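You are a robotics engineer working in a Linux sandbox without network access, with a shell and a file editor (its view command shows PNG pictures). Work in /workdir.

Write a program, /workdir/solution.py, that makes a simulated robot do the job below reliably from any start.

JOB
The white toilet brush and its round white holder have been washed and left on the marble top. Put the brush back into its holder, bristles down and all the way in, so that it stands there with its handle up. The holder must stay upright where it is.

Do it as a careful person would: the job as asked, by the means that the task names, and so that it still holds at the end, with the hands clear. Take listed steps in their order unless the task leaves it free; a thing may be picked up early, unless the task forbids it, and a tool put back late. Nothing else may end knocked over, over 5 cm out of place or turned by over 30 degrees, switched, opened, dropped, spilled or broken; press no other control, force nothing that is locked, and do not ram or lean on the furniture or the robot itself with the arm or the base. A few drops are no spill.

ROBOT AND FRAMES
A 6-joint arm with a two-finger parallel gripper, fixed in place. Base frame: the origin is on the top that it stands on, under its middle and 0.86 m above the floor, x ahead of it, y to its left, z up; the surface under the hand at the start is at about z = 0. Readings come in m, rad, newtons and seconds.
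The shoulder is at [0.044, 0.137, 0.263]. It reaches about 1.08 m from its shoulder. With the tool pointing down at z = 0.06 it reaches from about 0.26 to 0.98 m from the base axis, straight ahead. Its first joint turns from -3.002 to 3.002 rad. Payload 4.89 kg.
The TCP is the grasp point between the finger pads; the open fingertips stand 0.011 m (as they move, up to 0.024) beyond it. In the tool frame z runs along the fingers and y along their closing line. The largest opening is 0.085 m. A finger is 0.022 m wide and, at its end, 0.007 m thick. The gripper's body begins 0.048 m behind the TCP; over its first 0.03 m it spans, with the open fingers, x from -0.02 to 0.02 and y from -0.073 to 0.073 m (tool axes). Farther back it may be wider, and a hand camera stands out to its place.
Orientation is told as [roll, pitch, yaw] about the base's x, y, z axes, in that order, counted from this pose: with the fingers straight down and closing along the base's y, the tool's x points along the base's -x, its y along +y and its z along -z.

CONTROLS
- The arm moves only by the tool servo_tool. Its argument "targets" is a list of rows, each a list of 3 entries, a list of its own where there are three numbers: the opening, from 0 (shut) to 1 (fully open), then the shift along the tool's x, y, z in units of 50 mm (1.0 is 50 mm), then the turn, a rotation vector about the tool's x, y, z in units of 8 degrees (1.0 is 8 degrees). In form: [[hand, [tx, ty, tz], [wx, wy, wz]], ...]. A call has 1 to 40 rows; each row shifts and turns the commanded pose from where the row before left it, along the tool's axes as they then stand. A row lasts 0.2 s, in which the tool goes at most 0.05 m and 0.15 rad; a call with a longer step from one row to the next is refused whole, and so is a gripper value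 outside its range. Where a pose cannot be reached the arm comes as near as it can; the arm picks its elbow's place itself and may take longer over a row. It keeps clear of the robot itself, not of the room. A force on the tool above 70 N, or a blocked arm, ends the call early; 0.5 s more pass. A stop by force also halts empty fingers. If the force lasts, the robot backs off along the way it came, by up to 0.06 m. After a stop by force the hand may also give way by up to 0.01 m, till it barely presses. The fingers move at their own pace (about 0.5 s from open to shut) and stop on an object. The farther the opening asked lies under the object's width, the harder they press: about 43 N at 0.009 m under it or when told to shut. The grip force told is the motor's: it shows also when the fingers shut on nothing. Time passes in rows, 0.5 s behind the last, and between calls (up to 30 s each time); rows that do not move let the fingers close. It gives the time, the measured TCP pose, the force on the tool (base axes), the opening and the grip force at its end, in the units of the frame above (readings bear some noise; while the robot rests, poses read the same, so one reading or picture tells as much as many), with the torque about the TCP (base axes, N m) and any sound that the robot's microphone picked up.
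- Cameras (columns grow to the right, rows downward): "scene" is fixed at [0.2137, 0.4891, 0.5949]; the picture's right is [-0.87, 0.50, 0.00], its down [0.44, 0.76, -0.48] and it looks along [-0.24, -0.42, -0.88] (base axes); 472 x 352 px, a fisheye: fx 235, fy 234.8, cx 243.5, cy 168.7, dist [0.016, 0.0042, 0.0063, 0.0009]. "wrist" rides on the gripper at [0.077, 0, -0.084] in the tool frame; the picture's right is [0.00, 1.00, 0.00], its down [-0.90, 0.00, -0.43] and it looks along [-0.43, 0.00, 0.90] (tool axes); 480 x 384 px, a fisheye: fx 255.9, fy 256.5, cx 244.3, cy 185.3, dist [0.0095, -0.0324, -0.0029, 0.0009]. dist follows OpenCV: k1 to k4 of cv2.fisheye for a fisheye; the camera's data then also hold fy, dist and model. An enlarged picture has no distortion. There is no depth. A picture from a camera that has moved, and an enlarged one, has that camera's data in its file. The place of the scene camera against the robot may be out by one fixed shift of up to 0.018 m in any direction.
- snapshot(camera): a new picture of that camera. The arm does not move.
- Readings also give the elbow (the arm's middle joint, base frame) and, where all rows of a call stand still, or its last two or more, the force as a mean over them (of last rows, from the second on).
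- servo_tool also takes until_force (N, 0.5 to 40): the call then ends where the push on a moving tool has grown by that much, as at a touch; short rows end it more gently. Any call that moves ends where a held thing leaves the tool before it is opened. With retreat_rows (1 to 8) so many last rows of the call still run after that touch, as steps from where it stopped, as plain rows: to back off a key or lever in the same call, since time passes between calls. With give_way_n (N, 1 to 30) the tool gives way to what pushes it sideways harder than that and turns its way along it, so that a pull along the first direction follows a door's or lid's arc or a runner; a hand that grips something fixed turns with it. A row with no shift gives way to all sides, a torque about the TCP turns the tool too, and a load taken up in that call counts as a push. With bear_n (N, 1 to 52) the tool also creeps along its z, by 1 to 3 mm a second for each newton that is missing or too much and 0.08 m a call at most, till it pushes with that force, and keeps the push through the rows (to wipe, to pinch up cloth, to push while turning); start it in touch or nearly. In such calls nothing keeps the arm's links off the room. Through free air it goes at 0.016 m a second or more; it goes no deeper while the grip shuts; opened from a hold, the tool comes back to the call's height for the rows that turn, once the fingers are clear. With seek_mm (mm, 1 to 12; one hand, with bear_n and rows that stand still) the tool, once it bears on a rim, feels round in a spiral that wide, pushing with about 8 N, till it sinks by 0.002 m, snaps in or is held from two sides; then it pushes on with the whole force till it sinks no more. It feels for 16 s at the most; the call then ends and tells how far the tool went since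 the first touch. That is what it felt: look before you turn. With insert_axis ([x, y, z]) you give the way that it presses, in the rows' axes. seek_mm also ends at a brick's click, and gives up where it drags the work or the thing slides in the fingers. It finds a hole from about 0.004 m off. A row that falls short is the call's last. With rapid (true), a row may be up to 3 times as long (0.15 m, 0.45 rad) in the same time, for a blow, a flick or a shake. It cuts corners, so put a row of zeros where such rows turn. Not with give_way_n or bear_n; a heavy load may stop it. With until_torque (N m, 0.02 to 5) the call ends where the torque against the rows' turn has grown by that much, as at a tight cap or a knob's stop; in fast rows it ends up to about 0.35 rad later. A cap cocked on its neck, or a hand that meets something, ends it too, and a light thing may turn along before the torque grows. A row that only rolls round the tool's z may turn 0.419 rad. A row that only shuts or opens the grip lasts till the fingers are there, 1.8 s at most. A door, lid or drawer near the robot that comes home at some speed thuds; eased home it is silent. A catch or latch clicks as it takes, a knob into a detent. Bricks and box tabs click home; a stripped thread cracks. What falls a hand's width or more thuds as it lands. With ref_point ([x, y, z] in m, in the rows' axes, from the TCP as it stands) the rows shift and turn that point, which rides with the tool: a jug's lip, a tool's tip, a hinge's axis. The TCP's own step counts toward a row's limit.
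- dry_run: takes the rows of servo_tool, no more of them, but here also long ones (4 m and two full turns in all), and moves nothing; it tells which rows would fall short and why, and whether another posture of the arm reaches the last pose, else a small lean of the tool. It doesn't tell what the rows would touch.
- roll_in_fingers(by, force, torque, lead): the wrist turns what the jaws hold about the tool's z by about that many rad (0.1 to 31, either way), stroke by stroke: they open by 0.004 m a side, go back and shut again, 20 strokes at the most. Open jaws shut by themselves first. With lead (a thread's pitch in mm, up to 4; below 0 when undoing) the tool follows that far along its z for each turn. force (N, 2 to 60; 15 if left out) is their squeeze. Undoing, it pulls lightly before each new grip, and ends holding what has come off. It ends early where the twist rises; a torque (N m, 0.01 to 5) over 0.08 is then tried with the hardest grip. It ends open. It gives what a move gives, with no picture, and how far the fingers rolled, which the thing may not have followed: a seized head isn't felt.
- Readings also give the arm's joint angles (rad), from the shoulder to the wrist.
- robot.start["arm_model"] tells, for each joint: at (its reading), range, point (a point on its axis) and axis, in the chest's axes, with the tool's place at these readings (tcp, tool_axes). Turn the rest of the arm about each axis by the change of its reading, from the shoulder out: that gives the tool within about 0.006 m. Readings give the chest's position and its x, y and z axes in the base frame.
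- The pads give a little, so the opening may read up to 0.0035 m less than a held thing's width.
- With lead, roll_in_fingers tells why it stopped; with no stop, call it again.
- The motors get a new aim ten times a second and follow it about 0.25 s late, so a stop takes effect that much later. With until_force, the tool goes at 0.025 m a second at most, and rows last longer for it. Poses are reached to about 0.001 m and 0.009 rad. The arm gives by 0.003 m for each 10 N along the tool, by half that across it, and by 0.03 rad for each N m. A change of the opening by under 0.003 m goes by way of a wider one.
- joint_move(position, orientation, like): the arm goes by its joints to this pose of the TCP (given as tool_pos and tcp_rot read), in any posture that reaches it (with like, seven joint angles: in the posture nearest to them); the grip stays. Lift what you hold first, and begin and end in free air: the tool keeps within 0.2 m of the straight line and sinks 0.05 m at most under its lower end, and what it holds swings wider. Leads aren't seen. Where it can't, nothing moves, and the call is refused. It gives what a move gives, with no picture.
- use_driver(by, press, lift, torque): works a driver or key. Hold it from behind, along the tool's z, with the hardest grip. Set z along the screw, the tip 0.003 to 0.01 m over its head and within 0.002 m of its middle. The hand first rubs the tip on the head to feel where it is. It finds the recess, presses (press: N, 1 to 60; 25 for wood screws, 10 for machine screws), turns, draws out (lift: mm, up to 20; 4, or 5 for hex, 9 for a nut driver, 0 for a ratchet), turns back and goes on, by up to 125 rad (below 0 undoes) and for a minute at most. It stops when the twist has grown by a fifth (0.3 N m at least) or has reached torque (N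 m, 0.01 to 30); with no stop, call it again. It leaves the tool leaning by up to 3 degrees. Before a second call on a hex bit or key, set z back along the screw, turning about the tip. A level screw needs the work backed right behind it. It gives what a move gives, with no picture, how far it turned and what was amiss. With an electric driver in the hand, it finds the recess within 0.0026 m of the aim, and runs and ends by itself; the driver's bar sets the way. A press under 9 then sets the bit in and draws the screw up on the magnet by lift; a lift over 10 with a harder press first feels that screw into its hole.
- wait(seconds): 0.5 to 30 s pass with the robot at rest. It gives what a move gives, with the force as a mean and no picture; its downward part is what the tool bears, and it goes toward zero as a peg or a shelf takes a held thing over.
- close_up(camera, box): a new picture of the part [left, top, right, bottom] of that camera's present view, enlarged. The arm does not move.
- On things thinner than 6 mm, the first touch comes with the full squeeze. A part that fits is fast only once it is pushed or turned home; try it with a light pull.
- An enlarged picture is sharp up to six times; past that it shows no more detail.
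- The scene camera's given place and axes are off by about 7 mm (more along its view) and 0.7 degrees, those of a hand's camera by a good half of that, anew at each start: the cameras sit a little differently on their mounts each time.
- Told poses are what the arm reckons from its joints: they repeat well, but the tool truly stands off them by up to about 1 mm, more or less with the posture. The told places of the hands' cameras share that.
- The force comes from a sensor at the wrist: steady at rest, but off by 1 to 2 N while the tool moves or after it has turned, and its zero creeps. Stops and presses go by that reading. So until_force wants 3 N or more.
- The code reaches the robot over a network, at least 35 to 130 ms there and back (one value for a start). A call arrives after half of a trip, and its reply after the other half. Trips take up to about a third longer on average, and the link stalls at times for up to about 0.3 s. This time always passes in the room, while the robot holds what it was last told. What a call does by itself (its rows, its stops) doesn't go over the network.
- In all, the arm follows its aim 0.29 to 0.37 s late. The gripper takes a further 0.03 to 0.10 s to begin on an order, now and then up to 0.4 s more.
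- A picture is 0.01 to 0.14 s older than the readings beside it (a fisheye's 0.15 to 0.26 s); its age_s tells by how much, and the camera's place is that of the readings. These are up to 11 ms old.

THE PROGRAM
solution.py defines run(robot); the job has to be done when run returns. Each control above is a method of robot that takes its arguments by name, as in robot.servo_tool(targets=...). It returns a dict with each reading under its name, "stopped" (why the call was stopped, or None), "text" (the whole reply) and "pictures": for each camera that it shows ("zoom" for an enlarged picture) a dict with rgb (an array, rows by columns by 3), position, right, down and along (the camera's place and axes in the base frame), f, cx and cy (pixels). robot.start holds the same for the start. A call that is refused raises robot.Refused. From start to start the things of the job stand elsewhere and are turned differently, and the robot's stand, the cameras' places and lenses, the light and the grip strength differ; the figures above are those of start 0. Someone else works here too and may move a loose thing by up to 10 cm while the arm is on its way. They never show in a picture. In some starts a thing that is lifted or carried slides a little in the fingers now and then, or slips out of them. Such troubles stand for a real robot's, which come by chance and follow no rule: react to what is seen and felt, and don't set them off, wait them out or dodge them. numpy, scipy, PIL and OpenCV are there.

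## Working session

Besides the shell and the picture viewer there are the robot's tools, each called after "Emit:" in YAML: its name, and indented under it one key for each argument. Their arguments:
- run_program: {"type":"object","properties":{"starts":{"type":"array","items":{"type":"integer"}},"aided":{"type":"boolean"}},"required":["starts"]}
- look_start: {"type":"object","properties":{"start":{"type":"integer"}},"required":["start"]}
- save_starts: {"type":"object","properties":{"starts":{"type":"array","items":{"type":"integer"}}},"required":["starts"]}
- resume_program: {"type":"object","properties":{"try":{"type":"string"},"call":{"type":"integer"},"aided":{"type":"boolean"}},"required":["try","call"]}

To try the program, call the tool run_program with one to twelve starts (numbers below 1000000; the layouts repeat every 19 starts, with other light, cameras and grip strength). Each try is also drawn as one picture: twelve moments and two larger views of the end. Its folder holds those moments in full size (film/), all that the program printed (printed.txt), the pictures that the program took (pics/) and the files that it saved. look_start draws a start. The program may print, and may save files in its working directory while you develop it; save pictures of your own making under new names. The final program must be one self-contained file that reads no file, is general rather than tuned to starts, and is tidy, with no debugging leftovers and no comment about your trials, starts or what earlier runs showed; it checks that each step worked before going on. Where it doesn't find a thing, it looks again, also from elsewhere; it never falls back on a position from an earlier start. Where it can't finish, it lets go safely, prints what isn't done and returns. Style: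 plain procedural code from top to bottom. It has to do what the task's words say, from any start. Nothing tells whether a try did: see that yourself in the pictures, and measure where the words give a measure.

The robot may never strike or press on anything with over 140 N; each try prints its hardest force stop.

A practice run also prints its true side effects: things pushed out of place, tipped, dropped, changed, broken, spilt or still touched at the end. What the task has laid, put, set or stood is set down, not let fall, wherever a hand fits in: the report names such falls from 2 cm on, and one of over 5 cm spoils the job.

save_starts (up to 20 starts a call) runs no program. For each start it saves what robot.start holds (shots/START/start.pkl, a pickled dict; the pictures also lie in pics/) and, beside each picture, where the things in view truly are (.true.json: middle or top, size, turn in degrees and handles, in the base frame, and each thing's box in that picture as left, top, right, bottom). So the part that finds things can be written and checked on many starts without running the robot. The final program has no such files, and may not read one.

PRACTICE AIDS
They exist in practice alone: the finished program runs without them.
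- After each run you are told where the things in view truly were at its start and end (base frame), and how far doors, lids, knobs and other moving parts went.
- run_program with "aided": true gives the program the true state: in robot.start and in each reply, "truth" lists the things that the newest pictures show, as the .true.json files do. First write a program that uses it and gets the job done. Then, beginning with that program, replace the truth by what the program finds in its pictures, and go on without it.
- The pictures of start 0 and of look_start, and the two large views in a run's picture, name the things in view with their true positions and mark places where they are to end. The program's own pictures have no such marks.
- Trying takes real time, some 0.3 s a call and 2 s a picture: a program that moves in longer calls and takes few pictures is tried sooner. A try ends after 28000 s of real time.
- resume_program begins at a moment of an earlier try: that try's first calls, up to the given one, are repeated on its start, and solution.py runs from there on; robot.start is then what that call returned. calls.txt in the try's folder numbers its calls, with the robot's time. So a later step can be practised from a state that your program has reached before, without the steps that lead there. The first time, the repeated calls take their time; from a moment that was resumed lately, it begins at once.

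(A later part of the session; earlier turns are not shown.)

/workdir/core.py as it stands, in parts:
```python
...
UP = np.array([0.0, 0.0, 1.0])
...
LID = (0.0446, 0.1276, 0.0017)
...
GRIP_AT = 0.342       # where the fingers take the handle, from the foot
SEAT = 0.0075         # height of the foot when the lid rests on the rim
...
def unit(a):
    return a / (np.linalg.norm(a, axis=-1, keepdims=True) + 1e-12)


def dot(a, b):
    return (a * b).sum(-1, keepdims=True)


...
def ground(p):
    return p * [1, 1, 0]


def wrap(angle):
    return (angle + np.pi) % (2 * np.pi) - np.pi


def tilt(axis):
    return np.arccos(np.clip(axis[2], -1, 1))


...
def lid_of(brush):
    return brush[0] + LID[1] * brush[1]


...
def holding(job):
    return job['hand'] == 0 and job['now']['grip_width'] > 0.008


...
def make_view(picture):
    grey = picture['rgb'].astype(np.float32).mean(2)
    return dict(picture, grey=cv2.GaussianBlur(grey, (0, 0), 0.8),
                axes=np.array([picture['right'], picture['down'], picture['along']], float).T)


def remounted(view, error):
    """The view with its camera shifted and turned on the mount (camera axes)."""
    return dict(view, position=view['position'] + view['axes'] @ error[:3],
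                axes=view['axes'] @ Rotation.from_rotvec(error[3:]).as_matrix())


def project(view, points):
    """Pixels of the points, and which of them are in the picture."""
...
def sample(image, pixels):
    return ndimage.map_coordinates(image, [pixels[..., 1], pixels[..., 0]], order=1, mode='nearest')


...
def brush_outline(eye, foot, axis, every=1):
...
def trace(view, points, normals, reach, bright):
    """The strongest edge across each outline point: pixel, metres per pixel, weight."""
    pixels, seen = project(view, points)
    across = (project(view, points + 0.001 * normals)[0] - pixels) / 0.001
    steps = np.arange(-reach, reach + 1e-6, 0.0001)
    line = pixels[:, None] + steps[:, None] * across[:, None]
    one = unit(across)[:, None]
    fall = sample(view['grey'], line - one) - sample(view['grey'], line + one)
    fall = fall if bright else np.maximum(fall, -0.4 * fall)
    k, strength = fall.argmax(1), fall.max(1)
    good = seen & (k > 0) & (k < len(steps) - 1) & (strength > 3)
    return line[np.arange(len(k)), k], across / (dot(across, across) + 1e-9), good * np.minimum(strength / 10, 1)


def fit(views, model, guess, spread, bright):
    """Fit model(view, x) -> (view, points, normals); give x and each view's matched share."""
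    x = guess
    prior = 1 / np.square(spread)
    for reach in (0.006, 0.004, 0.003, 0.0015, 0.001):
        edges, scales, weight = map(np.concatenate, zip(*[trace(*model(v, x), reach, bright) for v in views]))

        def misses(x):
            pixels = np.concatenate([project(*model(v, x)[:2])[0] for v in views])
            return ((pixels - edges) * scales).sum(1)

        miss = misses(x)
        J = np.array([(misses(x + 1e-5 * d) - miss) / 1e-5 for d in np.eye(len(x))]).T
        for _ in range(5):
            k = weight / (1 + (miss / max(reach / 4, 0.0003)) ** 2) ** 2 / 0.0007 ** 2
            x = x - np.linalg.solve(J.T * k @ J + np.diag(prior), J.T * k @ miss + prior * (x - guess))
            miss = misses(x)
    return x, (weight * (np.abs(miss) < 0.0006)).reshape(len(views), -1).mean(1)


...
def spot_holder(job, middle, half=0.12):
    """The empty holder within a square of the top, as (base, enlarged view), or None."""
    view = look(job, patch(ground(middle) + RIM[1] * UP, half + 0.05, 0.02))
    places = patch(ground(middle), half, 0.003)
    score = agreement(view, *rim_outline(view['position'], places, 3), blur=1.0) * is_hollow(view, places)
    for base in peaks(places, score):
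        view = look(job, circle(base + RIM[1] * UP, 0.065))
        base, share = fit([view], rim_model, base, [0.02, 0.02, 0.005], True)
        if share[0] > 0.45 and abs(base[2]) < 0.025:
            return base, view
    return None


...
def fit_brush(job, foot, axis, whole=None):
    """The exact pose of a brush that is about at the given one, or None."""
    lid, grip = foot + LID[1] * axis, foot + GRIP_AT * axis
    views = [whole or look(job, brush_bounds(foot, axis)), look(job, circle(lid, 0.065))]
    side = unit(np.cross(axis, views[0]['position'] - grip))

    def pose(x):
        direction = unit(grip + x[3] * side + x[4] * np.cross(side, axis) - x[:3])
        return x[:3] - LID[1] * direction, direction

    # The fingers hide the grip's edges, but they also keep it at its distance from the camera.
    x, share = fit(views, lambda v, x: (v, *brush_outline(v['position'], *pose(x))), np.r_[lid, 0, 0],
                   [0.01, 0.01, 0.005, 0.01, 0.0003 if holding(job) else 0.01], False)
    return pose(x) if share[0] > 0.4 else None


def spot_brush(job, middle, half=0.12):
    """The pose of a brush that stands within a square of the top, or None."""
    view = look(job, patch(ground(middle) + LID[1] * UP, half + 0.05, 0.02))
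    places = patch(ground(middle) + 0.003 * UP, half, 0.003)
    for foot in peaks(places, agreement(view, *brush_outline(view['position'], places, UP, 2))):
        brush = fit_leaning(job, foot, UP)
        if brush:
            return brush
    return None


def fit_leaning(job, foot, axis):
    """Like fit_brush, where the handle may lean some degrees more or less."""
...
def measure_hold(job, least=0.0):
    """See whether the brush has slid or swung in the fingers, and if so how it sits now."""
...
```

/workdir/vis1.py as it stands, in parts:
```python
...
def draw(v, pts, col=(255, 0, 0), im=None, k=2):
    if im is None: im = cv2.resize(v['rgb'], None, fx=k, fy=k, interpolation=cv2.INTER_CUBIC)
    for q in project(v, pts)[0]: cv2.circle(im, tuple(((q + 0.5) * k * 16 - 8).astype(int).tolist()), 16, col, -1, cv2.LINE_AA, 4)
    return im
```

```bash
cd /workdir && cat dbg.py drop.py sm.py t8.py pv.py lg.py; ls; ls runs | tail -30
```

```text
# ================= debug tail =================
import pickle
_LOG = []; _T = {}; _OUT = []
def _say(*a):
    if not _OUT: _OUT.append(open('out.txt', 'w'))
    print(*a, file=_OUT[0]); _OUT[0].flush()
def _fmt(x):
    if isinstance(x, np.ndarray): return str(np.round(x.astype(float), 4).tolist()) if x.size < 9 else 'arr'
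    if isinstance(x, dict): return '.'
    if isinstance(x, (tuple, list)): return '(' + ' '.join(_fmt(y) for y in x) + ')'
    if isinstance(x, float): return '%.3f' % x
    return str(x)
class _Rob:
    def __init__(s, r): s.r = r; s.start = r.start; s.Refused = r.Refused
    def __getattr__(s, n):
        f = getattr(s.r, n)
        def g(**k):
            r = f(**k)
            t = r.get('truth')
            if t and r.get('pictures'):
                for o in (t['things'] if isinstance(t, dict) else t):
                    if o['name'].startswith('toilet brush') and 'centre' in o: _T[o['name'][7:]] = (o['centre'], o.get('tilt'))
            if n == 'dry_run' and 'every row' not in r['text']: _say('      DRY', len(k['targets']), r['text'][:160].replace('\n', ' '))
            if r.get('stopped'): _say('      STOP', r['clock'], r['stopped'][:90], r['ft_force'], r['grip_width'])
            if r.get('pictures'): _LOG.append(dict(pic=list(r['pictures'].values())[0], truth=dict(_T), now=_J[0]['now'], mount=_J[0]['mount']))
            return r
        return g
_J = [None]
def _wrap(name, state=False):
    f = globals()[name]
    def g(*a, **k):
        if a and isinstance(a[0], dict) and 'robot' in a[0]: _J[0] = a[0]
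        r = f(*a, **k); j = _J[0]
        if name == 'fit': _say('      fit', _fmt(r[1]), 'pic', len(_LOG) - 1)
        elif name == 'agreement': _say('      agr %.2f' % r.max(), 'pic', len(_LOG) - 1)
        else: _say(j['now']['clock'], name, _fmt(r), *(['foot', _fmt(held_foot(j)), 'hold', _fmt(j['hold']), j['now']['grip_width']] if state and 'hold' in j else []), *([_T] if state is not None and _T else []))
        return r
    globals()[name] = g
for _n in 'fit agreement find_top plan let_go step_back'.split(): _wrap(_n, None)
for _n in 'spot_holder fit_brush calibrate spot_fallen'.split():
    if _n in globals(): _wrap(_n)
for _n in 'measure_hold grasp carry_to lower_into_holder set_down stand_up ease_in'.split():
    if _n in globals(): _wrap(_n, True)
_run = run
def run(robot):
    try: _run(_Rob(robot))
    finally: pickle.dump(_LOG, open('log.pkl', 'wb'))

_shift = shift_to; _dropped = []
def shift_to(job, foot, **k):
    if _dropped: return _shift(job, foot, **k)
    _dropped.append(1)
    rng = np.random.default_rng(int(job['robot'].start['pictures']['wrist']['rgb'].sum()))
    u = rng.uniform(-0.6, 0.9)
    if u < 0: _shift(job, foot + 0.1 * u * UP)
    else:
        _shift(job, foot); _shift(job, foot + u * ground(job['holder'] - foot))
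    _say('DROP', round(u, 2))
    set_hand(job, 0.33); set_hand(job, 0)
    return False
import sys,re,ast,numpy as np
for d in sys.argv[1:]:
    o=[]; last=None; touched=False
    for l in open(d+'/out.txt'):
        A=lambda: [np.array(ast.literal_eval(x)) for x in re.findall(r'\[[^\]]*\]',l)]
        if l.startswith('TOUCH'): o.append('T(%.1f,%.1f,%.0f)'%tuple(A()[0]*1000)); touched=True
        elif ' grasp ' in l: o.append('G'+l.split()[2][0]); last=np.linalg.norm(A()[1]) if 'True' in l else None
        elif 'measure_hold True' in l:
            a=A(); n=np.linalg.norm(a[1])
            if last and abs(n-last)>0.004: o.append('slide%.0f@%.0f'%((n-last)*1000,a[0][2]*1000))
            last=n
            if touched and len(a)>3: o[-1]+='=%d'%round(a[3][2]*1000)
            touched=False
        elif 'measure_hold False' in l: o.append('MH-')
        elif l.startswith('DROP'): o.append(l.strip())
        elif 'left the' in l: o.append('LOST')
        elif 'let_go' in l: o.append('|'); touched=False
        elif 'set_down' in l: o.append('down')
        elif 'stand_up' in l: o.append('STAND'+l.split()[2][0])
        elif re.search(r'(spot_holder|fit_brush|calibrate|plan|spot_fallen) None',l): o.append(l.split()[1]+'-')
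    import itertools; print(d[9:],' '.join(k+('x%d'%n if n>1 else '') for k,n in ((k,len(list(g))) for k,g in itertools.groupby(re.sub(r'T\(.*,(\d+)\).*',r'T\1',x) for x in o))))
import core,sys,time
from core import *
import pickle,glob,re,ast
np.set_printoptions(suppress=True,linewidth=200,precision=1)
D=[]
for d in sorted(glob.glob('runs/018_*')+glob.glob('runs/020_*')+glob.glob('runs/016_*')):
    L=pickle.load(open(d+'/log.pkl','rb')); ls=open(d+'/out.txt').read().split('\n'); n=0
    for i,l in enumerate(ls):
        A=lambda: [np.array(ast.literal_eval(x)) for x in re.findall(r'\[[^\]]*\]',l)]
        if 'grasp True' in l: hold=A()[1],unit(A()[2]); n=0
        if 'measure_hold' in l and 'fit' in ls[i-2] and n<7:
            k=int(ls[i-2].split()[-1]); n+=1
            D.append((d[5:],k,[L[j] for j in (k-1,k)],hold))
            if 'True' in l: hold=A()[1],unit(A()[2])
if len(sys.argv)>1: D=[x for x in D if '%s:%d'%x[:2] in sys.argv[1:]]
from vis1 import draw
IM=[]; f0=core.fit
def f1(views,model,guess,*a):
    x,sh=f0(views,model,guess,*a)
    if len(sys.argv)>1:
        print((x-guess)*1000,sh*100)
        for v in views: IM.append(draw(v,model(v,x)[1],im=draw(v,model(v,guess)[1],(0,0,255))))
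    return x,sh
core.fit=f1
E=[];t=time.time()
for d,k,es,hold in D:
    it=iter(es); core.look=lambda job,p:(lambda e:remounted(make_view(e['pic']),e['mount']))(next(it))
    job=dict(now=es[0]['now'],hand=0,hold=hold)
    ok=measure_hold(job); p,R=tool_pose(job); tr=np.array(es[1]['truth']['brush'][0]); h=np.array(es[1]['truth']['brush holder'][0])
    e=(p+R@(job['hold'][0]+0.1905*job['hold'][1])-tr)*1000; inh=np.linalg.norm((tr-h)[:2])<0.02
    E.append(np.r_[e,inh])
    if not ok or abs(e[2])>2.8: print(d,k,ok,inh,e)
E=np.array(E)
for f in (0,1): m=E[:,3]==f; print(f,m.sum(),E[m,2].mean().round(2),E[m,:3].std(0).round(2).tolist())
print((time.time()-t)/len(D))
if IM:
    from PIL import Image
    Image.fromarray(np.hstack([i[:,280:680] if j%2==0 else i[:,120:840] for j,i in enumerate(IM)])).save('pics/m.png')
import sys,pickle
from mo import mont
cols,w=int(sys.argv[1]),int(sys.argv[2]); ims=[]
for a in sys.argv[3:]:
    d,ks=a.split(':'); L=pickle.load(open('runs/'+d+'/log.pkl','rb'))
    ims+=[L[int(k)]['pic']['rgb'] for k in ks.split(',')]
mont(ims,'pics/m.png',cols,w,w)
import sys,re,glob
pat=sys.argv[1]
for d in sys.argv[2:]:
    print('==',d)
    for l in open(d+'/out.txt'):
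        if re.search(pat,l):
            l=l.rstrip().replace("'brush holder'","H").replace("'brush'","B").replace(', ',',').replace('[0.','[.').replace(',0.',',.').replace('-0.','-.')
            print(l[:210])
collect1.py
collect2.py
core.py
core_v1.py
dbg.py
drop.py
fix.pkl
geo.py
lg.py
mo.py
mont.py
motion.py
pics
pv.py
runs
shots
show.py
sm.py
solution.py
start0
t1.py
t2.py
t3.py
t4.py
t5.py
t6.py
t7.py
t8.py
tail_grip.py
vis0.py
vis1.py
018_start14
018_start18
018_start2
018_start25
018_start3
018_start35
018_start5
018_start9
019_start101
019_start102
019_start103
019_start104
019_start105
019_start106
019_start107
019_start108
019_start109
019_start110
019_start111
019_start112
020_start10
020_start12
020_start13
020_start14
020_start16
020_start18
020_start5
020_start6
020_start7
020_start9
```

```bash
cd /workdir && grep -v "_say(" core.py > solution.py && python -c "import solution" && nproc && cat vis1.py mo.py && cat > t9.py <<'E'
import core,sys,time,os
os.environ['OMP_NUM_THREADS']='1'
from core import *
import pickle,glob,re,ast
np.set_printoptions(suppress=True,linewidth=200,precision=1)
# cache the inputs of fit_brush for every in-hand measurement
C=[]
for d in sorted(glob.glob('runs/018_*')+glob.glob('runs/020_*')+glob.glob('runs/016_*')):
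    L=pickle.load(open(d+'/log.pkl','rb')); ls=open(d+'/out.txt').read().split('\n'); n=0
    for i,l in enumerate(ls):
        A=lambda: [np.array(ast.literal_eval(x)) for x in re.findall(r'\[[^\]]*\]',l)]
        if 'grasp True' in l: hold=A()[1],unit(A()[2]); n=0
        if 'measure_hold' in l and 'fit' in ls[i-2] and n<7:
            k=int(ls[i-2].split()[-1]); n+=1
            es=[L[j] for j in (k-1,k)]
            V=[remounted(make_view(e['pic']),e['mount']) for e in es]
            core.look=lambda job,p:V[0]
            got=[]
            core.fit_brush=lambda job,f,a,w:got.append((f,a))
            job=dict(now=es[0]['now'],hand=0,hold=hold); measure_hold(job)
            for v in V: v['rgb']=cv2.imencode('.png',v['rgb'])[1]; del v['grey']
            if got and es[1]['truth']: C.append(dict(name='%s:%d'%(d[5:],k),V=V,guess=got[0],now={k:v for k,v in es[0]['now'].items() if k!='pictures'},truth=es[1]['truth'],hold=hold))
            if 'True' in l: hold=A()[1],unit(A()[2])
pickle.dump(C,open('hold.pkl','wb')); print(len(C))
E
time python t9.py
```

```text
2
from vis0 import *
from scipy.optimize import least_squares
from scipy.spatial.transform import Rotation as Rot
def unit(a): return a / (np.linalg.norm(a, axis=-1, keepdims=True) + 1e-12)
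def flat(a): return np.stack([np.cos(a), np.sin(a), np.zeros_like(a)], -1)
def corrected(v, fix):
    return dict(v, position=v['position'] + v['axes'] @ fix[:3], axes=v['axes'] @ Rot.from_rotvec(fix[3:]).as_matrix())
def rim_outline(eye, xy, R=0.0450, z=0.134, rho=0.0011):
    out = flat(np.arange(60) * np.pi / 30)
    ring = np.r_[xy, z] + R * out
    m = unit(np.cross(np.cross(UP, out), eye - ring))
    return np.vstack([ring + rho * m, ring - rho * m]), np.vstack([m, -m])
def trace(v, pts, nrm, reach, signed):
    uv, ok = project(v, pts)
    d = (project(v, pts + 0.001 * nrm)[0] - uv) / 0.001
    t = np.arange(-reach, reach + 1e-6, 0.0001)
    at = uv[:, None] + t[None, :, None] * d[:, None]
    if 'soft' not in v: v['soft'] = cv2.GaussianBlur(v['grey'], (0, 0), 0.8)
    e = unit(d)[:, None]
    g = sample(v['soft'], at - e) - sample(v['soft'], at + e)
    if not signed: g = np.abs(g)
    k = g.argmax(1)
    best = g.max(1)
    good = ok & (k > 0) & (k < len(t) - 1) & (best > 3)
    return at[np.arange(len(k)), k], d / (d ** 2).sum(1, keepdims=True), good * np.minimum(best / 10, 1)
def fit(views, model, x, sigma, reaches, signed=True):
    x0 = x = np.array(x, float)
    for reach in reaches:
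        found = [trace(*model(v, x), reach, signed) for v in views]
        def miss(x):
            out = []
            for v, (e, n, w) in zip(views, found):
                u, pts, _ = model(v, x)
                out.append(((project(u, pts)[0] - e) * n).sum(1))
            return np.concatenate(out)
        w = np.concatenate([f[2] for f in found])
        s = max(reach / 4, 0.0003)
        for _ in range(5):
            r = miss(x)
            J = np.array([(miss(x + 1e-5 * d) - r) / 1e-5 for d in np.eye(len(x))]).T
            k = w / (1 + (r / s) ** 2) ** 2 / 0.0007 ** 2
            x = x - np.linalg.solve(J.T * k @ J + np.diag(1 / np.square(sigma)), J.T * k @ r + (x - x0) / np.square(sigma))
    r = miss(x)
    return x, (w * (np.abs(r) < 0.0006)).reshape(len(views), -1).mean(1), r, w
P0 = np.array([0.0448, 0.1283, 0.0015, 0.0075, 0.0075, 0.286, 0.298, 0.012, 0.012, 0.0075, 0.3795, 0.001])
def brush_outline(eye, foot, axis, P=P0):
    dR, dz, drho, s0, s1, zs, zg, g0, g1, tR, tz, trho = P
    high = (eye - foot) @ axis
    near = eye - foot - high * axis
    far = np.linalg.norm(near); near = near / far
    side = np.cross(axis, near)
    pts, nrm = [], []
    for z0, r0, z1, r1, n in ((0.145, s0, zs, s1, 16), (zs, s1, zg, g0, 4), (zg, g0, 0.372, g1, 16)):
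        k = (np.arange(n) + 0.5) / n
        z, r = z0 + k * (z1 - z0), r0 + k * (r1 - r0)
        slope = (r1 - r0) / (z1 - z0)
        c = np.clip((r + slope * (high - z)) / far, -0.95, 0.95)[:, None]
        for s in (1, -1):
            out = c * near + s * np.sqrt(1 - c * c) * side
            pts.append(foot + z[:, None] * axis + r[:, None] * out)
            nrm.append(unit(out - slope * axis))
    for R, z, rho, a in ((dR, dz, drho, np.linspace(-2.8, 2.8, 48)), (tR, tz, trho, np.pi + np.linspace(-1.3, 1.3, 14))):
        out = np.cos(a)[:, None] * near + np.sin(a)[:, None] * side
        ring = foot + z * axis + R * out
        m = unit(np.cross(np.cross(axis, out), eye - ring))
        m *= np.sign((m * out).sum(1, keepdims=True))
        pts.append(ring + rho * m); nrm.append(m)
    return np.vstack(pts), np.vstack(nrm)
def draw(v, pts, col=(255, 0, 0), im=None, k=2):
    if im is None: im = cv2.resize(v['rgb'], None, fx=k, fy=k, interpolation=cv2.INTER_CUBIC)
    for q in project(v, pts)[0]: cv2.circle(im, tuple(((q + 0.5) * k * 16 - 8).astype(int).tolist()), 16, col, -1, cv2.LINE_AA, 4)
    return im
import sys
from PIL import Image, ImageDraw
def mont(files,out,cols=4,w=480,h=384):
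    W=Image.new('RGB',(w*cols,h*((len(files)+cols-1)//cols)))
    for i,f in enumerate(files):
        im=Image.open(f).convert('RGB') if isinstance(f,str) else Image.fromarray(f)
        s=min(w/im.width,h/im.height); im=im.resize((int(im.width*s),int(im.height*s)),Image.LANCZOS)
        if isinstance(f,str): ImageDraw.Draw(im).text((2,2),'/'.join(f.split('/')[-3::2]),fill=(255,0,255))
        W.paste(im,((i%cols)*w,(i//cols)*h))
    W.save(out)
if __name__=='__main__':
    cols,w=int(sys.argv[1]),int(sys.argv[2])
    mont(sys.argv[3:],'pics/m.png',cols,w,int(w*0.8))
223
real	1m57.173s
user	1m48.514s
sys	0m8.724s
```

```bash
cd /workdir && cat > t10.py <<'E'
import os
os.environ['OMP_NUM_THREADS']='1'; os.environ['OPENBLAS_NUM_THREADS']='1'
import core,sys,time
from core import *
import pickle
np.set_printoptions(suppress=True,linewidth=200,precision=2)
C=pickle.load(open('hold.pkl','rb'))
for c in C:
    c['V']=[dict(make_view(dict(v,rgb=cv2.imdecode(v['rgb'],1))),axes=v['axes']) for v in c['V']]
P={}
def trace(view, points, normals, reach, bright):
    pixels, seen = project(view, points)
    across = (project(view, points + 0.001 * normals)[0] - pixels) / 0.001
    steps = np.arange(-reach, reach + 1e-6, 0.0001)
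    line = pixels[:, None] + steps[:, None] * across[:, None]
    one = unit(across)[:, None]
    fall = sample(view['grey'], line - one) - sample(view['grey'], line + one)
    fall = np.maximum(fall, -P['neg'] * fall)
    k, strength = fall.argmax(1), fall.max(1)
    good = seen & (k > 0) & (k < len(steps) - 1) & (strength > 3)
    return line[np.arange(len(k)), k], across / (dot(across, across) + 1e-9), good * np.minimum(strength / 10, 1)
def fit(views, model, guess, spread, reaches, x=None):
    x = guess if x is None else x
    prior = 1 / np.square(spread)
    for reach in reaches:
        edges, scales, weight = map(np.concatenate, zip(*[trace(*model(v, x), reach, False) for v in views]))
        def misses(x):
            pixels = np.concatenate([project(*model(v, x)[:2])[0] for v in views])
            return ((pixels - edges) * scales).sum(1)
        miss = misses(x)
        J = np.array([(misses(x + 1e-5 * d) - miss) / 1e-5 for d in np.eye(len(x))]).T
        for _ in range(5):
            k = weight / (1 + (miss / max(reach / 4, 0.0003)) ** 2) ** 2 / 0.0007 ** 2
            x = x - np.linalg.solve(J.T * k @ J + np.diag(prior), J.T * k @ miss + prior * (x - guess))
            miss = misses(x)
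    return x, (weight * (np.abs(miss) < 0.0006)).reshape(len(views), -1).mean(1), miss, weight
def fb(c,draw=None):
    foot,axis=c['guess']; views=c['V']
    lid, grip = foot + LID[1] * axis, foot + GRIP_AT * axis
    side = unit(np.cross(axis, views[0]['position'] - grip))
    def pose(x):
        direction = unit(grip + x[3] * side + x[4] * np.cross(side, axis) - x[:3])
        return x[:3] - LID[1] * direction, direction
    model=lambda v, x: (v, *brush_outline(v['position'], *pose(x)))
    R=[fit(views, model, np.r_[lid, 0, 0],[0.01, 0.01, 0.005, 0.01, P['g']], r) for r in P['r']]
    x,sh,miss,w=max(R,key=lambda r:r[1].sum())
    if draw is not None:
        from vis1 import draw as dr
        for v in views: draw.append(dr(v,model(v,x)[1],im=dr(v,model(v,np.r_[lid,0,0])[1],(0,0,255))))
    return pose(x),sh
def test(**k):
    P.update(k); E=[]
    for c in C:
        (f,a),sh=fb(c); tr=np.array(c['truth']['brush'][0]); h=np.array(c['truth']['brush holder'][0])
        E.append(np.r_[(f+0.1905*a-tr)*1000,np.linalg.norm((tr-h)[:2])<0.02,sh,(c['guess'][0]+.1905*c['guess'][1]-tr)[2]*1000])
    E=np.array(E); print(k)
    for f in (0,1):
        m=E[:,3]==f; z=E[m,2]; print('  ',f,m.sum(),z.mean().round(2),E[m,:3].std(0),np.percentile(np.abs(z),[50,90,97,100]),E[m,4].min().round(2),'guess',E[m,6].std().round(2))
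    print('  ',[(c['name'],round(e[2],1)) for c,e in zip(C,E) if abs(e[2])>3.2][:10]); sys.stdout.flush()
    return E
A=(0.006, 0.004, 0.003, 0.0015, 0.001); B=(0.003,0.002,0.0015,0.001); Cc=(0.0015,0.001,0.001)
if __name__=='__main__':
    for neg in ((1,) if sys.argv[1]=='a' else (0.7,)):
        for g in (0.0003,0.01):
            for r in ([A],[B],[A,B,Cc]):
                test(neg=neg,g=g,r=r)
E
(python t10.py a > a.txt &  python t10.py b > b.txt; wait); sed 's/np.float64//g' a.txt b.txt
```

```text
{'neg': 1, 'g': 0.0003, 'r': [(0.006, 0.004, 0.003, 0.0015, 0.001)]}
   0 157 -0.57 [1.13 0.7  1.3 ] [0.87 2.   2.98 6.85] 0.56 guess 3.04
   1 66 -0.0 [1.34 0.79 2.32] [1.17 2.77 8.28 8.38] 0.55 guess 3.76
   [('016_start12:31', (-3.7)), ('016_start17:32', (3.5)), ('016_start4:30', (-3.5)), ('020_start12:29', (-6.9)), ('020_start12:31', (-5.9)), ('020_start5:67', (8.3)), ('020_start5:69', (8.3)), ('020_start5:71', (8.4)), ('020_start6:20', (-4.3))]
{'neg': 1, 'g': 0.0003, 'r': [(0.003, 0.002, 0.0015, 0.001)]}
   0 157 -1.07 [1.17 0.72 1.98] [ 1.    2.86  6.75 11.54] 0.33 guess 3.04
   1 66 -0.32 [1.38 0.9  2.88] [1.34 4.84 8.28 8.36] 0.48 guess 3.76
   [('016_start12:20', (-4.0)), ('016_start12:31', (-3.7)), ('016_start15:39', (4.3)), ('016_start17:32', (8.2)), ('016_start4:30', (-3.5)), ('016_start4:32', (-4.3)), ('016_start6:22', (-5.8)), ('018_start2:33', (-5.4)), ('018_start25:22', (-7.8)), ('018_start3:30', (-11.5))]
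{'neg': 1, 'g': 0.0003, 'r': [(0.006, 0.004, 0.003, 0.0015, 0.001), (0.003, 0.002, 0.0015, 0.001), (0.0015, 0.001, 0.001)]}
   0 157 -0.59 [1.13 0.71 1.17] [0.92 2.   2.59 5.94] 0.57 guess 3.04
   1 66 -0.03 [1.35 0.8  2.3 ] [1.11 2.75 8.28 8.38] 0.56 guess 3.76
   [('016_start12:31', (-3.7)), ('016_start17:32', (3.5)), ('016_start4:30', (-3.5)), ('020_start12:31', (-5.9)), ('020_start5:67', (8.3)), ('020_start5:69', (8.3)), ('020_start5:71', (8.4))]
{'neg': 1, 'g': 0.01, 'r': [(0.006, 0.004, 0.003, 0.0015, 0.001)]}
   0 157 -0.65 [1.2  0.75 1.19] [0.99 2.1  2.65 5.28] 0.55 guess 3.04
   1 66 -0.23 [1.18 0.76 2.08] [1.07 2.19 7.68 7.81] 0.56 guess 3.76
   [('016_start12:41', (-3.3)), ('020_start12:29', (-4.6)), ('020_start12:31', (-5.3)), ('020_start5:67', (7.7)), ('020_start5:69', (7.7)), ('020_start5:71', (7.8))]
{'neg': 1, 'g': 0.01, 'r': [(0.003, 0.002, 0.0015, 0.001)]}
   0 157 -0.83 [1.16 0.74 1.41] [ 0.99  2.26  3.05 10.22] 0.54 guess 3.04
   1 66 -0.48 [1.24 0.75 2.24] [1.45 2.36 7.61 8.24] 0.51 guess 3.76
   [('016_start15:39', (4.2)), ('016_start4:32', (-4.8)), ('018_start3:30', (-10.2)), ('020_start12:31', (-4.5)), ('020_start13:53', (-4.1)), ('020_start14:48', (-3.5)), ('020_start5:67', (7.6)), ('020_start5:69', (7.6)), ('020_start5:71', (8.2)), ('020_start6:44', (-4.3))]
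{'neg': 1, 'g': 0.01, 'r': [(0.006, 0.004, 0.003, 0.0015, 0.001), (0.003, 0.002, 0.0015, 0.001), (0.0015, 0.001, 0.001)]}
   0 157 -0.7 [1.16 0.75 1.21] [0.99 2.12 2.74 5.28] 0.55 guess 3.04
   1 66 -0.26 [1.25 0.75 2.12] [1.19 2.11 7.65 8.24] 0.56 guess 3.76
   [('016_start12:41', (-3.3)), ('016_start15:39', (4.2)), ('020_start12:29', (-4.6)), ('020_start12:31', (-5.3)), ('020_start5:67', (7.7)), ('020_start5:69', (7.6)), ('020_start5:71', (8.2))]
{'neg': 0.7, 'g': 0.0003, 'r': [(0.006, 0.004, 0.003, 0.0015, 0.001)]}
   0 157 -0.6 [1.14 0.7  1.28] [0.88 1.98 3.05 6.88] 0.56 guess 3.04
   1 66 -0.02 [1.34 0.79 2.32] [1.17 2.78 8.3  8.37] 0.55 guess 3.76
   [('016_start12:31', (-3.6)), ('016_start17:32', (3.4)), ('016_start4:30', (-3.6)), ('020_start12:29', (-6.9)), ('020_start12:31', (-5.9)), ('020_start5:67', (8.3)), ('020_start5:69', (8.3)), ('020_start5:71', (8.4)), ('020_start6:20', (-4.3))]
{'neg': 0.7, 'g': 0.0003, 'r': [(0.003, 0.002, 0.0015, 0.001)]}
   0 157 -1.14 [1.17 0.72 2.03] [ 1.    2.81  6.87 11.55] 0.4 guess 3.04
   1 66 -0.33 [1.38 0.88 2.86] [1.31 5.27 8.28 8.37] 0.47 guess 3.76
   [('016_start1:30', (-3.6)), ('016_start12:20', (-4.0)), ('016_start12:31', (-3.7)), ('016_start17:32', (7.7)), ('016_start4:30', (-3.6)), ('016_start4:32', (-5.1)), ('016_start6:22', (-5.9)), ('018_start2:33', (-5.4)), ('018_start25:22', (-10.8)), ('018_start3:30', (-11.6))]
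{'neg': 0.7, 'g': 0.0003, 'r': [(0.006, 0.004, 0.003, 0.0015, 0.001), (0.003, 0.002, 0.0015, 0.001), (0.0015, 0.001, 0.001)]}
   0 157 -0.62 [1.13 0.71 1.16] [0.9  2.03 2.72 5.94] 0.57 guess 3.04
   1 66 -0.06 [1.35 0.8  2.31] [1.12 2.76 8.3  8.37] 0.56 guess 3.76
   [('016_start12:31', (-3.6)), ('016_start17:32', (3.4)), ('016_start4:30', (-3.6)), ('020_start12:31', (-5.9)), ('020_start5:67', (8.3)), ('020_start5:69', (8.3)), ('020_start5:71', (8.4))]
{'neg': 0.7, 'g': 0.01, 'r': [(0.006, 0.004, 0.003, 0.0015, 0.001)]}
   0 157 -0.68 [1.2  0.75 1.19] [0.96 2.03 2.72 5.26] 0.53 guess 3.04
   1 66 -0.2 [1.17 0.75 2.08] [1.07 2.21 7.72 7.79] 0.56 guess 3.76
   [('020_start12:29', (-4.8)), ('020_start12:31', (-5.3)), ('020_start5:67', (7.7)), ('020_start5:69', (7.7)), ('020_start5:71', (7.8))]
{'neg': 0.7, 'g': 0.01, 'r': [(0.003, 0.002, 0.0015, 0.001)]}
   0 157 -0.91 [1.17 0.75 1.51] [ 1.03  2.2   3.18 10.38] 0.52 guess 3.04
   1 66 -0.44 [1.24 0.75 2.26] [1.37 2.63 7.7  8.21] 0.52 guess 3.76
   [('016_start4:32', (-4.7)), ('018_start3:30', (-10.4)), ('018_start3:32', (-3.4)), ('020_start12:31', (-7.5)), ('020_start13:53', (-4.1)), ('020_start14:48', (-3.2)), ('020_start5:67', (7.7)), ('020_start5:69', (7.7)), ('020_start5:71', (8.2)), ('020_start6:26', (-6.0))]
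{'neg': 0.7, 'g': 0.01, 'r': [(0.006, 0.004, 0.003, 0.0015, 0.001), (0.003, 0.002, 0.0015, 0.001), (0.0015, 0.001, 0.001)]}
   0 157 -0.72 [1.18 0.75 1.16] [0.92 2.1  2.69 5.26] 0.53 guess 3.04
   1 66 -0.27 [1.22 0.75 2.1 ] [1.11 2.16 7.71 8.21] 0.56 guess 3.76
   [('020_start12:29', (-4.8)), ('020_start12:31', (-5.3)), ('020_start5:67', (7.7)), ('020_start5:69', (7.7)), ('020_start5:71', (8.2))]
```

```bash
cd /workdir && python lg.py '.' runs/020_start5 | grep -n -B14 -A22 'pic 67' | cut -c1-230; cat > t11.py <<'E'
from t10 import *
P.update(neg=1,g=0.01,r=[A]); IM=[]
for c in C:
    if c['name'] in sys.argv[1:]: print(fb(c,IM),c['truth'],c['now']['tool_pos'])
from PIL import Image
Image.fromarray(np.hstack([i[:,280:680] if j%2==0 else i[:,120:840] for j,i in enumerate(IM)])).save('pics/m.png')
E
python t11.py 020_start5:67
```

```text
118-      agr 0.79 pic 62
119-      fit [.791,.5429] pic 63
120-122.2 fit_brush ([.0439,.6542,.1575] [-.0021,-.0067,1.0]) {B: ([.043,.652,.348],1),H: ([.019,.537,.068],0)}
121-122.2 measure_hold True foot [.0439,.6542,.1575] hold ([.0176,.0007,.3427] [-.0546,.0034,-.9985]) 0.0235 {B: ([.043,.652,.348],1),H: ([.019,.537,.068],0)}
122-      agr 0.73 pic 64
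123-      fit [.5671,.2833] pic 65
124-131.8 fit_brush ([.0139,.5366,.0326] [.0139,-.0027,.9999]) {B: ([.018,.535,.215],0),H: ([.019,.537,.068],0)}
125-131.8 measure_hold True foot [.0139,.5366,.0326] hold ([.0229,-.0008,.34] [-.0707,.0067,-.9975]) 0.0235 {B: ([.018,.535,.215],0),H: ([.019,.537,.068],0)}
126-      STOP 134.1 stopped in row 3: the force on the tool changed by as much as was asked; the commanded pos [-.7,.3,.2] 0.0235
127-      STOP 136.3 stopped in row 2: the force on the tool changed by as much as was asked; the commanded pos [-.4,.4,.7] 0.0235
128-ALIGN [-.0005,-.0,.1498]
129-      STOP 138.6 stopped in row 3: the force on the tool changed by as much as was asked; the commanded pos [-.2,-.4,1.1] 0.0235
130-TOUCH [-.0005,-.0001,.0222]
131-      agr 0.79 pic 66
132:      fit [.6338,.2873] pic 67
133-139.6 fit_brush ([.017,.5378,.0218] [.0136,-.0006,.9999]) {B: ([.021,.537,.204],0),H: ([.019,.537,.068],0)}
134-139.6 measure_hold True foot [.0169,.5377,.0222] hold ([.0229,-.0008,.34] [-.0707,.0067,-.9975]) 0.0235 {B: ([.021,.537,.204],0),H: ([.019,.537,.068],0)}
135-      STOP 141.6 stopped in row 2: the force on the tool changed by as much as was asked; the commanded pos [-.5,-.3,.1] 0.0235
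136-      STOP 143.8 stopped in row 2: the force on the tool changed by as much as was asked; the commanded pos [.4,.3,.4] 0.0235
137-ALIGN [.0,.0003,.1497]
138-      STOP 146.1 stopped in row 3: the force on the tool changed by as much as was asked; the commanded pos [-.1,.2,.7] 0.0235
139-TOUCH [.0,.0003,.0221]
140-      agr 0.80 pic 68
141-      fit [.6418,.3134] pic 69
142-147.2 fit_brush ([.0174,.5378,.0218] [.0139,.0002,.9999]) {B: ([.022,.537,.204],0),H: ([.019,.537,.068],0)}
143-147.2 measure_hold True foot [.0174,.5381,.0221] hold ([.0229,-.0008,.34] [-.0707,.0067,-.9975]) 0.0235 {B: ([.022,.537,.204],0),H: ([.019,.537,.068],0)}
144-      STOP 149.3 stopped in row 3: the force on the tool changed by as much as was asked; the commanded pos [.3,.4,.6] 0.0235
145-      STOP 151.5 stopped in row 3: the force on the tool changed by as much as was asked; the commanded pos [.1,.0,.8] 0.0235
146-ALIGN [.0001,.0006,.1497]
147-      STOP 153.8 stopped in row 3: the force on the tool changed by as much as was asked; the commanded pos [.1,.3,.4] 0.0235
148-TOUCH [.0,.0006,.0221]
149-      agr 0.81 pic 70
150-      fit [.6562,.2985] pic 71
151-154.9 fit_brush ([.0177,.5382,.0219] [.0131,-.0003,.9999]) {B: ([.022,.537,.204],0),H: ([.019,.537,.068],0)}
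152-154.9 measure_hold True foot [.0174,.5384,.0221] hold ([.0229,-.0008,.34] [-.0707,.0067,-.9975]) 0.0235 {B: ([.022,.537,.204],0),H: ([.019,.537,.068],0)}
153-      STOP 157.1 stopped in row 3: the force on the tool changed by as much as was asked; the commanded pos [.2,.2,.2] 0.0235
154-      STOP 159.3 stopped in row 2: the force on the tool changed by as much as was asked; the commanded pos [-.4,-.3,.5] 0.0235
((array([0.02, 0.54, 0.02]), array([0.02, 0.  , 1.  ])), array([0.62, 0.31], dtype=float32)) {'brush': ([0.021, 0.537, 0.204], 0), 'brush holder': ([0.019, 0.537, 0.068], 0)} [0.0205, 0.5356, 0.363]
```

View /workdir/pics/m.png

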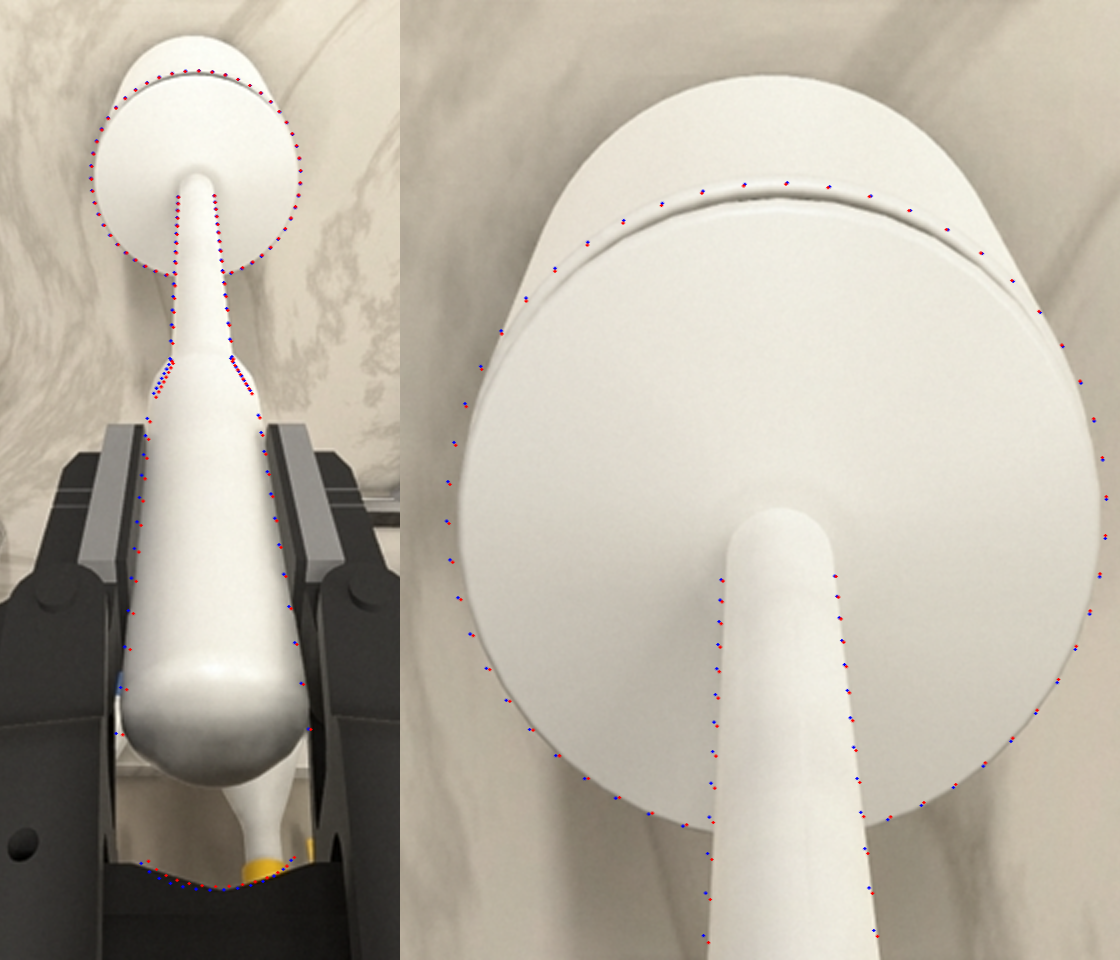

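```bash
cd /workdir && python - <<'E'
s=open('t10.py').read()
s=s.replace("R=[fit(views, model, np.r_[lid, 0, 0],[0.01, 0.01, 0.005, 0.01, P['g']], r) for r in P['r']]",
"sight=unit(lid-views[0]['position']); sight/=abs(sight@axis)\n    R=[fit(views, model, np.r_[lid+o*sight, 0, 0],[0.01, 0.01, 0.005, 0.01, P['g']], r) for r in P['r'] for o in P.get('o',[0])]")
s=s[:s.index("if __name__")]+'''if __name__=='__main__':
    g=0.0003 if sys.argv[1]=='a' else 0.01
    for r in ([A],[B]):
        for o in ((-0.006,0,0.006),(-0.008,-0.004,0,0.004,0.008)):
            test(neg=1,g=g,r=r,o=o)
'''
open('t10.py','w').write(s)
E
(python t10.py a > a.txt &  python t10.py b > b.txt; wait); sed 's/np.float64//g' a.txt b.txt
```

```text
{'neg': 1, 'g': 0.0003, 'r': [(0.006, 0.004, 0.003, 0.0015, 0.001)], 'o': (-0.006, 0, 0.006)}
   0 157 -0.5 [1.13 0.7  1.07] [0.87 1.96 2.4  3.66] 0.43 guess 3.04
   1 66 -0.7 [1.26 0.8  1.12] [1.01 1.96 2.61 3.21] 0.56 guess 3.76
   [('016_start12:31', (-3.7)), ('016_start17:32', (3.2))]
{'neg': 1, 'g': 0.0003, 'r': [(0.006, 0.004, 0.003, 0.0015, 0.001)], 'o': (-0.008, -0.004, 0, 0.004, 0.008)}
   0 157 -0.55 [1.14 0.7  1.09] [0.85 1.94 2.45 3.77] 0.41 guess 3.04
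   1 66 -0.72 [1.24 0.81 1.23] [1.02 2.11 3.33 3.52] 0.56 guess 3.76
   [('016_start12:31', (-3.8)), ('016_start17:32', (3.3)), ('020_start12:82', (-3.5)), ('020_start12:84', (-3.4))]
{'neg': 1, 'g': 0.0003, 'r': [(0.003, 0.002, 0.0015, 0.001)], 'o': (-0.006, 0, 0.006)}
   0 157 -0.53 [1.14 0.7  1.12] [0.78 2.01 2.77 4.03] 0.57 guess 3.04
   1 66 -0.46 [1.23 0.8  1.08] [0.85 1.8  2.27 3.11] 0.55 guess 3.76
   [('016_start12:20', (-4.0)), ('016_start12:31', (-3.7)), ('016_start4:30', (-3.5))]
{'neg': 1, 'g': 0.0003, 'r': [(0.003, 0.002, 0.0015, 0.001)], 'o': (-0.008, -0.004, 0, 0.004, 0.008)}
   0 157 -0.51 [1.14 0.7  1.06] [0.78 1.95 2.45 3.05] 0.57 guess 3.04
   1 66 -0.46 [1.23 0.77 0.98] [0.72 1.8  2.12 2.44] 0.56 guess 3.76
   []
{'neg': 1, 'g': 0.01, 'r': [(0.006, 0.004, 0.003, 0.0015, 0.001)], 'o': (-0.006, 0, 0.006)}
   0 157 -0.55 [1.19 0.75 1.14] [0.88 2.09 2.52 4.63] 0.56 guess 3.04
   1 66 -0.73 [1.22 0.76 1.12] [1.1  1.98 2.16 3.53] 0.56 guess 3.76
   [('016_start12:41', (-3.5)), ('020_start12:29', (-4.6))]
{'neg': 1, 'g': 0.01, 'r': [(0.006, 0.004, 0.003, 0.0015, 0.001)], 'o': (-0.008, -0.004, 0, 0.004, 0.008)}
   0 157 -0.64 [1.19 0.75 1.15] [0.9  2.16 2.64 5.05] 0.56 guess 3.04
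   1 66 -0.83 [1.26 0.77 1.27] [1.1  2.1  3.35 5.02] 0.57 guess 3.76
   [('016_start12:41', (-3.5)), ('020_start12:29', (-5.0)), ('020_start12:82', (-5.0)), ('020_start12:84', (-3.3))]
{'neg': 1, 'g': 0.01, 'r': [(0.003, 0.002, 0.0015, 0.001)], 'o': (-0.006, 0, 0.006)}
   0 157 -0.55 [1.15 0.75 1.1 ] [0.83 2.02 2.32 4.85] 0.57 guess 3.04
   1 66 -0.54 [1.26 0.77 1.21] [1.07 2.11 2.45 2.84] 0.57 guess 3.76
   [('020_start12:29', (-4.8))]
{'neg': 1, 'g': 0.01, 'r': [(0.003, 0.002, 0.0015, 0.001)], 'o': (-0.008, -0.004, 0, 0.004, 0.008)}
   0 157 -0.56 [1.14 0.75 1.11] [0.82 2.01 2.36 4.72] 0.57 guess 3.04
   1 66 -0.74 [1.3  0.77 1.15] [1.01 2.13 2.49 3.04] 0.56 guess 3.76
   [('020_start12:29', (-4.7)), ('020_start12:53', (-3.7))]
```

```bash
cd /workdir && cp core.py core_v2.py && python - <<'E'
s=open('core.py').read()
s=s.replace('''def wrap(angle):
    return (angle + np.pi) % (2 * np.pi) - np.pi


''','')
s=s.replace("fall = fall if bright else np.maximum(fall, -0.4 * fall)","fall = fall if bright else np.abs(fall)")
s=s.replace('''def fit(views, model, guess, spread, bright):''','''def fit(views, model, guess, spread, first_reach, bright=False):''')
s=s.replace("for reach in (0.006, 0.004, 0.003, 0.0015, 0.001):","for reach in np.geomspace(first_reach, 0.001, 5):")
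s=s.replace("[0.02, 0.02, 0.005], True)\n        if share[0] > 0.45","[0.02, 0.02, 0.005], 0.006, bright=True)\n        if share[0] > 0.33")
a=s.index("    # The fingers hide the grip's edges"); b=s.index("def spot_brush")
s=s[:a]+'''    def model(view, x):
        return (view, *brush_outline(view['position'], *pose(x)))

    # The fingers hide the grip's edges, but they also keep it at its distance from the camera.
    spread = [0.01, 0.01, 0.005, 0.01, 0.0003 if holding(job) else 0.01]
    sight = unit(lid - views[0]['position'])
    guesses = [(lid, 0.006)] + [(lid + d * sight, 0.003) for d in np.linspace(-0.008, 0.008, 5)]
    fits = [fit(views, model, np.r_[place, 0, 0], spread, reach) for place, reach in guesses]
    x, share = max(fits, key=lambda found: found[1].sum())
    return pose(x) if share[0] > 0.4 else None


'''+s[b:]
open('core.py','w').write(s)
E
cat > t12.py <<'E'
import core,sys,time
from core import *
import pickle,glob,re,ast
np.set_printoptions(suppress=True,linewidth=200,precision=1)
for d in sorted(sum([glob.glob('runs/%s_*'%k) for k in sys.argv[1:]],[])):
    L=pickle.load(open(d+'/log.pkl','rb')); ls=open(d+'/out.txt').read().split('\n')
    for i,l in enumerate(ls):
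        A=lambda l: [np.array(ast.literal_eval(x)) for x in re.findall(r'\[[^\]]*\]',l)]
        if 'spot_holder (' in l: H=ground(A(l)[0])
        if 'step_back' in l and 'fit_brush (' in ls[i+3]:
            k=int(ls[i+2].split()[-1]); it=iter(L[k-1:k+1])
            core.look=lambda job,p:(lambda e:remounted(make_view(e['pic']),e['mount']))(next(it))
            t=time.time(); b=fit_leaning(dict(hand=1),H+SEAT*UP,UP); o=A(ls[i+3])
            print(d[5:],'old %.1f %.0f'%(o[0][2]*1000,np.hypot(*o[1][:2])*1000),'new %.1f %.0f'%(b[0][2]*1000,tilt(b[1])*1000),'lid off %.1f'%(1000*np.linalg.norm(ground(lid_of(b))-H)),[(v[0][2],v[1]) for n,v in L[k]['truth'].items() if n=='brush'],'%.1fs'%(time.time()-t))
E
python t12.py 016 018 019 020
```

```text
016_start1 old 6.8 5 new 8.4 9 lid off 0.9 [(0.198, 0)] 0.5s
016_start12 old 5.7 6 new 5.4 12 lid off 1.8 [(0.198, 0)] 0.4s
016_start15 old 11.6 72 new 10.9 71 lid off 0.8 [(0.202, 4)] 0.4s
016_start15 old 6.0 4 new 5.9 8 lid off 2.3 [(0.198, 0)] 0.4s
016_start16 old 5.7 8 new 5.0 11 lid off 2.8 [(0.198, 0)] 0.4s
016_start17 old 6.0 3 new 5.1 7 lid off 3.3 [(0.198, 0)] 0.4s
016_start4 old 7.2 6 new 8.7 5 lid off 0.3 [(0.198, 0)] 0.5s
016_start6 old 6.3 2 new 8.0 11 lid off 0.2 [(0.198, 0)] 0.6s
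016_start7 old 7.4 4 new 7.1 11 lid off 1.5 [(0.198, 0)] 0.7s
016_start8 old 6.5 5 new 6.0 7 lid off 1.2 [(0.198, 0)] 0.6s
018_start10 old 4.8 9 new 4.4 6 lid off 1.8 [(0.198, 0)] 0.4s
018_start11 old 5.8 6 new 8.0 14 lid off 0.5 [(0.198, 0)] 0.4s
018_start13 old 5.8 15 new 5.5 13 lid off 2.2 [(0.198, 0)] 0.4s
018_start14 old 8.8 25 new 4.6 8 lid off 2.8 [(0.198, 0)] 0.4s
018_start18 old 5.1 12 new 5.1 12 lid off 2.6 [(0.198, 0)] 0.6s
018_start2 old 6.3 15 new 6.2 15 lid off 1.7 [(0.198, 0)] 0.5s
018_start25 old 5.8 12 new 8.0 6 lid off 1.3 [(0.198, 0)] 0.6s
018_start3 old 5.1 18 new 5.5 12 lid off 2.6 [(0.198, 0)] 0.5s
018_start35 old 5.1 6 new 7.2 8 lid off 2.1 [(0.198, 0)] 0.5s
018_start5 old 9.0 18 new 5.7 9 lid off 2.2 [(0.198, 0)] 0.6s
018_start9 old 9.2 15 new 9.3 15 lid off 1.1 [(0.198, 0)] 0.5s
019_start101 old 6.5 12 new 6.7 13 lid off 2.4 [] 0.4s
019_start102 old 5.2 14 new 7.4 2 lid off 1.0 [] 0.5s
019_start103 old 5.8 9 new 5.7 9 lid off 1.6 [] 0.7s
019_start104 old 6.0 11 new 6.1 11 lid off 1.9 [] 0.6s
019_start105 old 10.5 29 new 7.1 1 lid off 1.8 [] 0.6s
019_start105 old 5.7 15 new 6.2 12 lid off 2.2 [] 0.6s
019_start106 old 7.3 12 new 7.2 12 lid off 0.9 [] 0.6s
019_start107 old 6.4 14 new 8.5 4 lid off 0.7 [] 0.7s
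019_start108 old 6.6 15 new 6.5 14 lid off 1.2 [] 0.4s
019_start109 old 9.5 26 new 7.2 10 lid off 1.4 [] 0.6s
019_start110 old 5.2 16 new 5.4 12 lid off 2.2 [] 0.6s
019_start111 old 5.0 8 new 5.0 8 lid off 2.4 [] 0.6s
019_start112 old 5.1 6 new 5.4 8 lid off 2.1 [] 0.5s
020_start12 old 6.2 6 new 6.0 5 lid off 2.2 [(0.198, 0)] 0.4s
020_start13 old 5.2 14 new 7.8 2 lid off 1.2 [(0.198, 0)] 0.4s
020_start14 old 9.6 24 new 7.3 7 lid off 1.1 [(0.198, 0)] 0.4s
020_start16 old 4.9 10 new 4.5 9 lid off 2.4 [(0.198, 0)] 0.6s
020_start5 old 9.5 25 new 5.7 6 lid off 2.1 [(0.198, 0)] 0.4s
020_start6 old 5.1 8 new 5.6 10 lid off 1.4 [(0.198, 0)] 0.4s
020_start7 old 8.1 2 new 8.5 3 lid off 1.2 [(0.198, 0)] 0.6s
020_start9 old 9.0 16 new 6.5 2 lid off 2.3 [(0.198, 0)] 0.4s
```

```bash
cd /workdir && python pv.py 3 420 020_start10:29,34,31 020_start18:29,34,31; python lg.py 'find_top|DROP' runs/020_start10 runs/020_start18; tail -3 runs/020_start10/out.txt | cut -c1-200; tail -3 runs/020_start18/out.txt | cut -c1-200; ls runs/020_start10; sed -n '40,75p' runs/020_start10/calls.txt | cut -c1-100
```

```text
== runs/020_start10
5.7 find_top ([-.132,.1367,-.0] [.6947,-.7193,.0] [.7193,.6947,-.0])
DROP 0.2
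== runs/020_start18
8.4 find_top ([-.0863,.0834,-.0] [.7193,-.6947,.0] [.6947,.7193,-.0])
DROP 0.05
      agr 0.30 pic 83
      fit [0.201, 0.0724] pic 84
111.6 fit_brush None {'brush': ([0.655, 0.63, 0.037], 98), 'brush holder': ([0.348, 0.4, 0.068], 0)}
      agr 0.23 pic 85
      fit [0.162, 0.1144] pic 86
112.7 fit_brush None {'brush': ([0.453, 0.151, 0.037], 98), 'brush holder': ([0.3, 0.374, 0.068], 0)}
calls.txt
film
film.png
log.pkl
out.txt
pics
printed.txt
solution.py
40 43.7 s servo_tool
41 43.8 s close_up
42 44.4 s close_up
43 45.9 s servo_tool
44 46.1 s close_up
45 46.6 s close_up
46 46.9 s close_up
47 47.2 s close_up
48 49.8 s servo_tool
49 49.9 s close_up
50 50.7 s close_up
51 50.9 s close_up
52 51.2 s close_up
53 53.7 s servo_tool
54 55.2 s servo_tool
55 56.6 s servo_tool
56 58.0 s servo_tool
57 59.8 s servo_tool
58 61.2 s servo_tool
59 61.3 s dry_run
60 63.1 s servo_tool
61 63.2 s close_up
62 64.0 s close_up
63 64.3 s close_up
64 64.6 s close_up
65 64.8 s close_up
66 65.1 s dry_run
67 67.5 s servo_tool
68 67.6 s close_up
69 68.2 s close_up
70 68.4 s close_up
71 68.7 s close_up
72 68.9 s close_up
73 69.2 s dry_run
74 71.8 s servo_tool
75 71.9 s close_up
```

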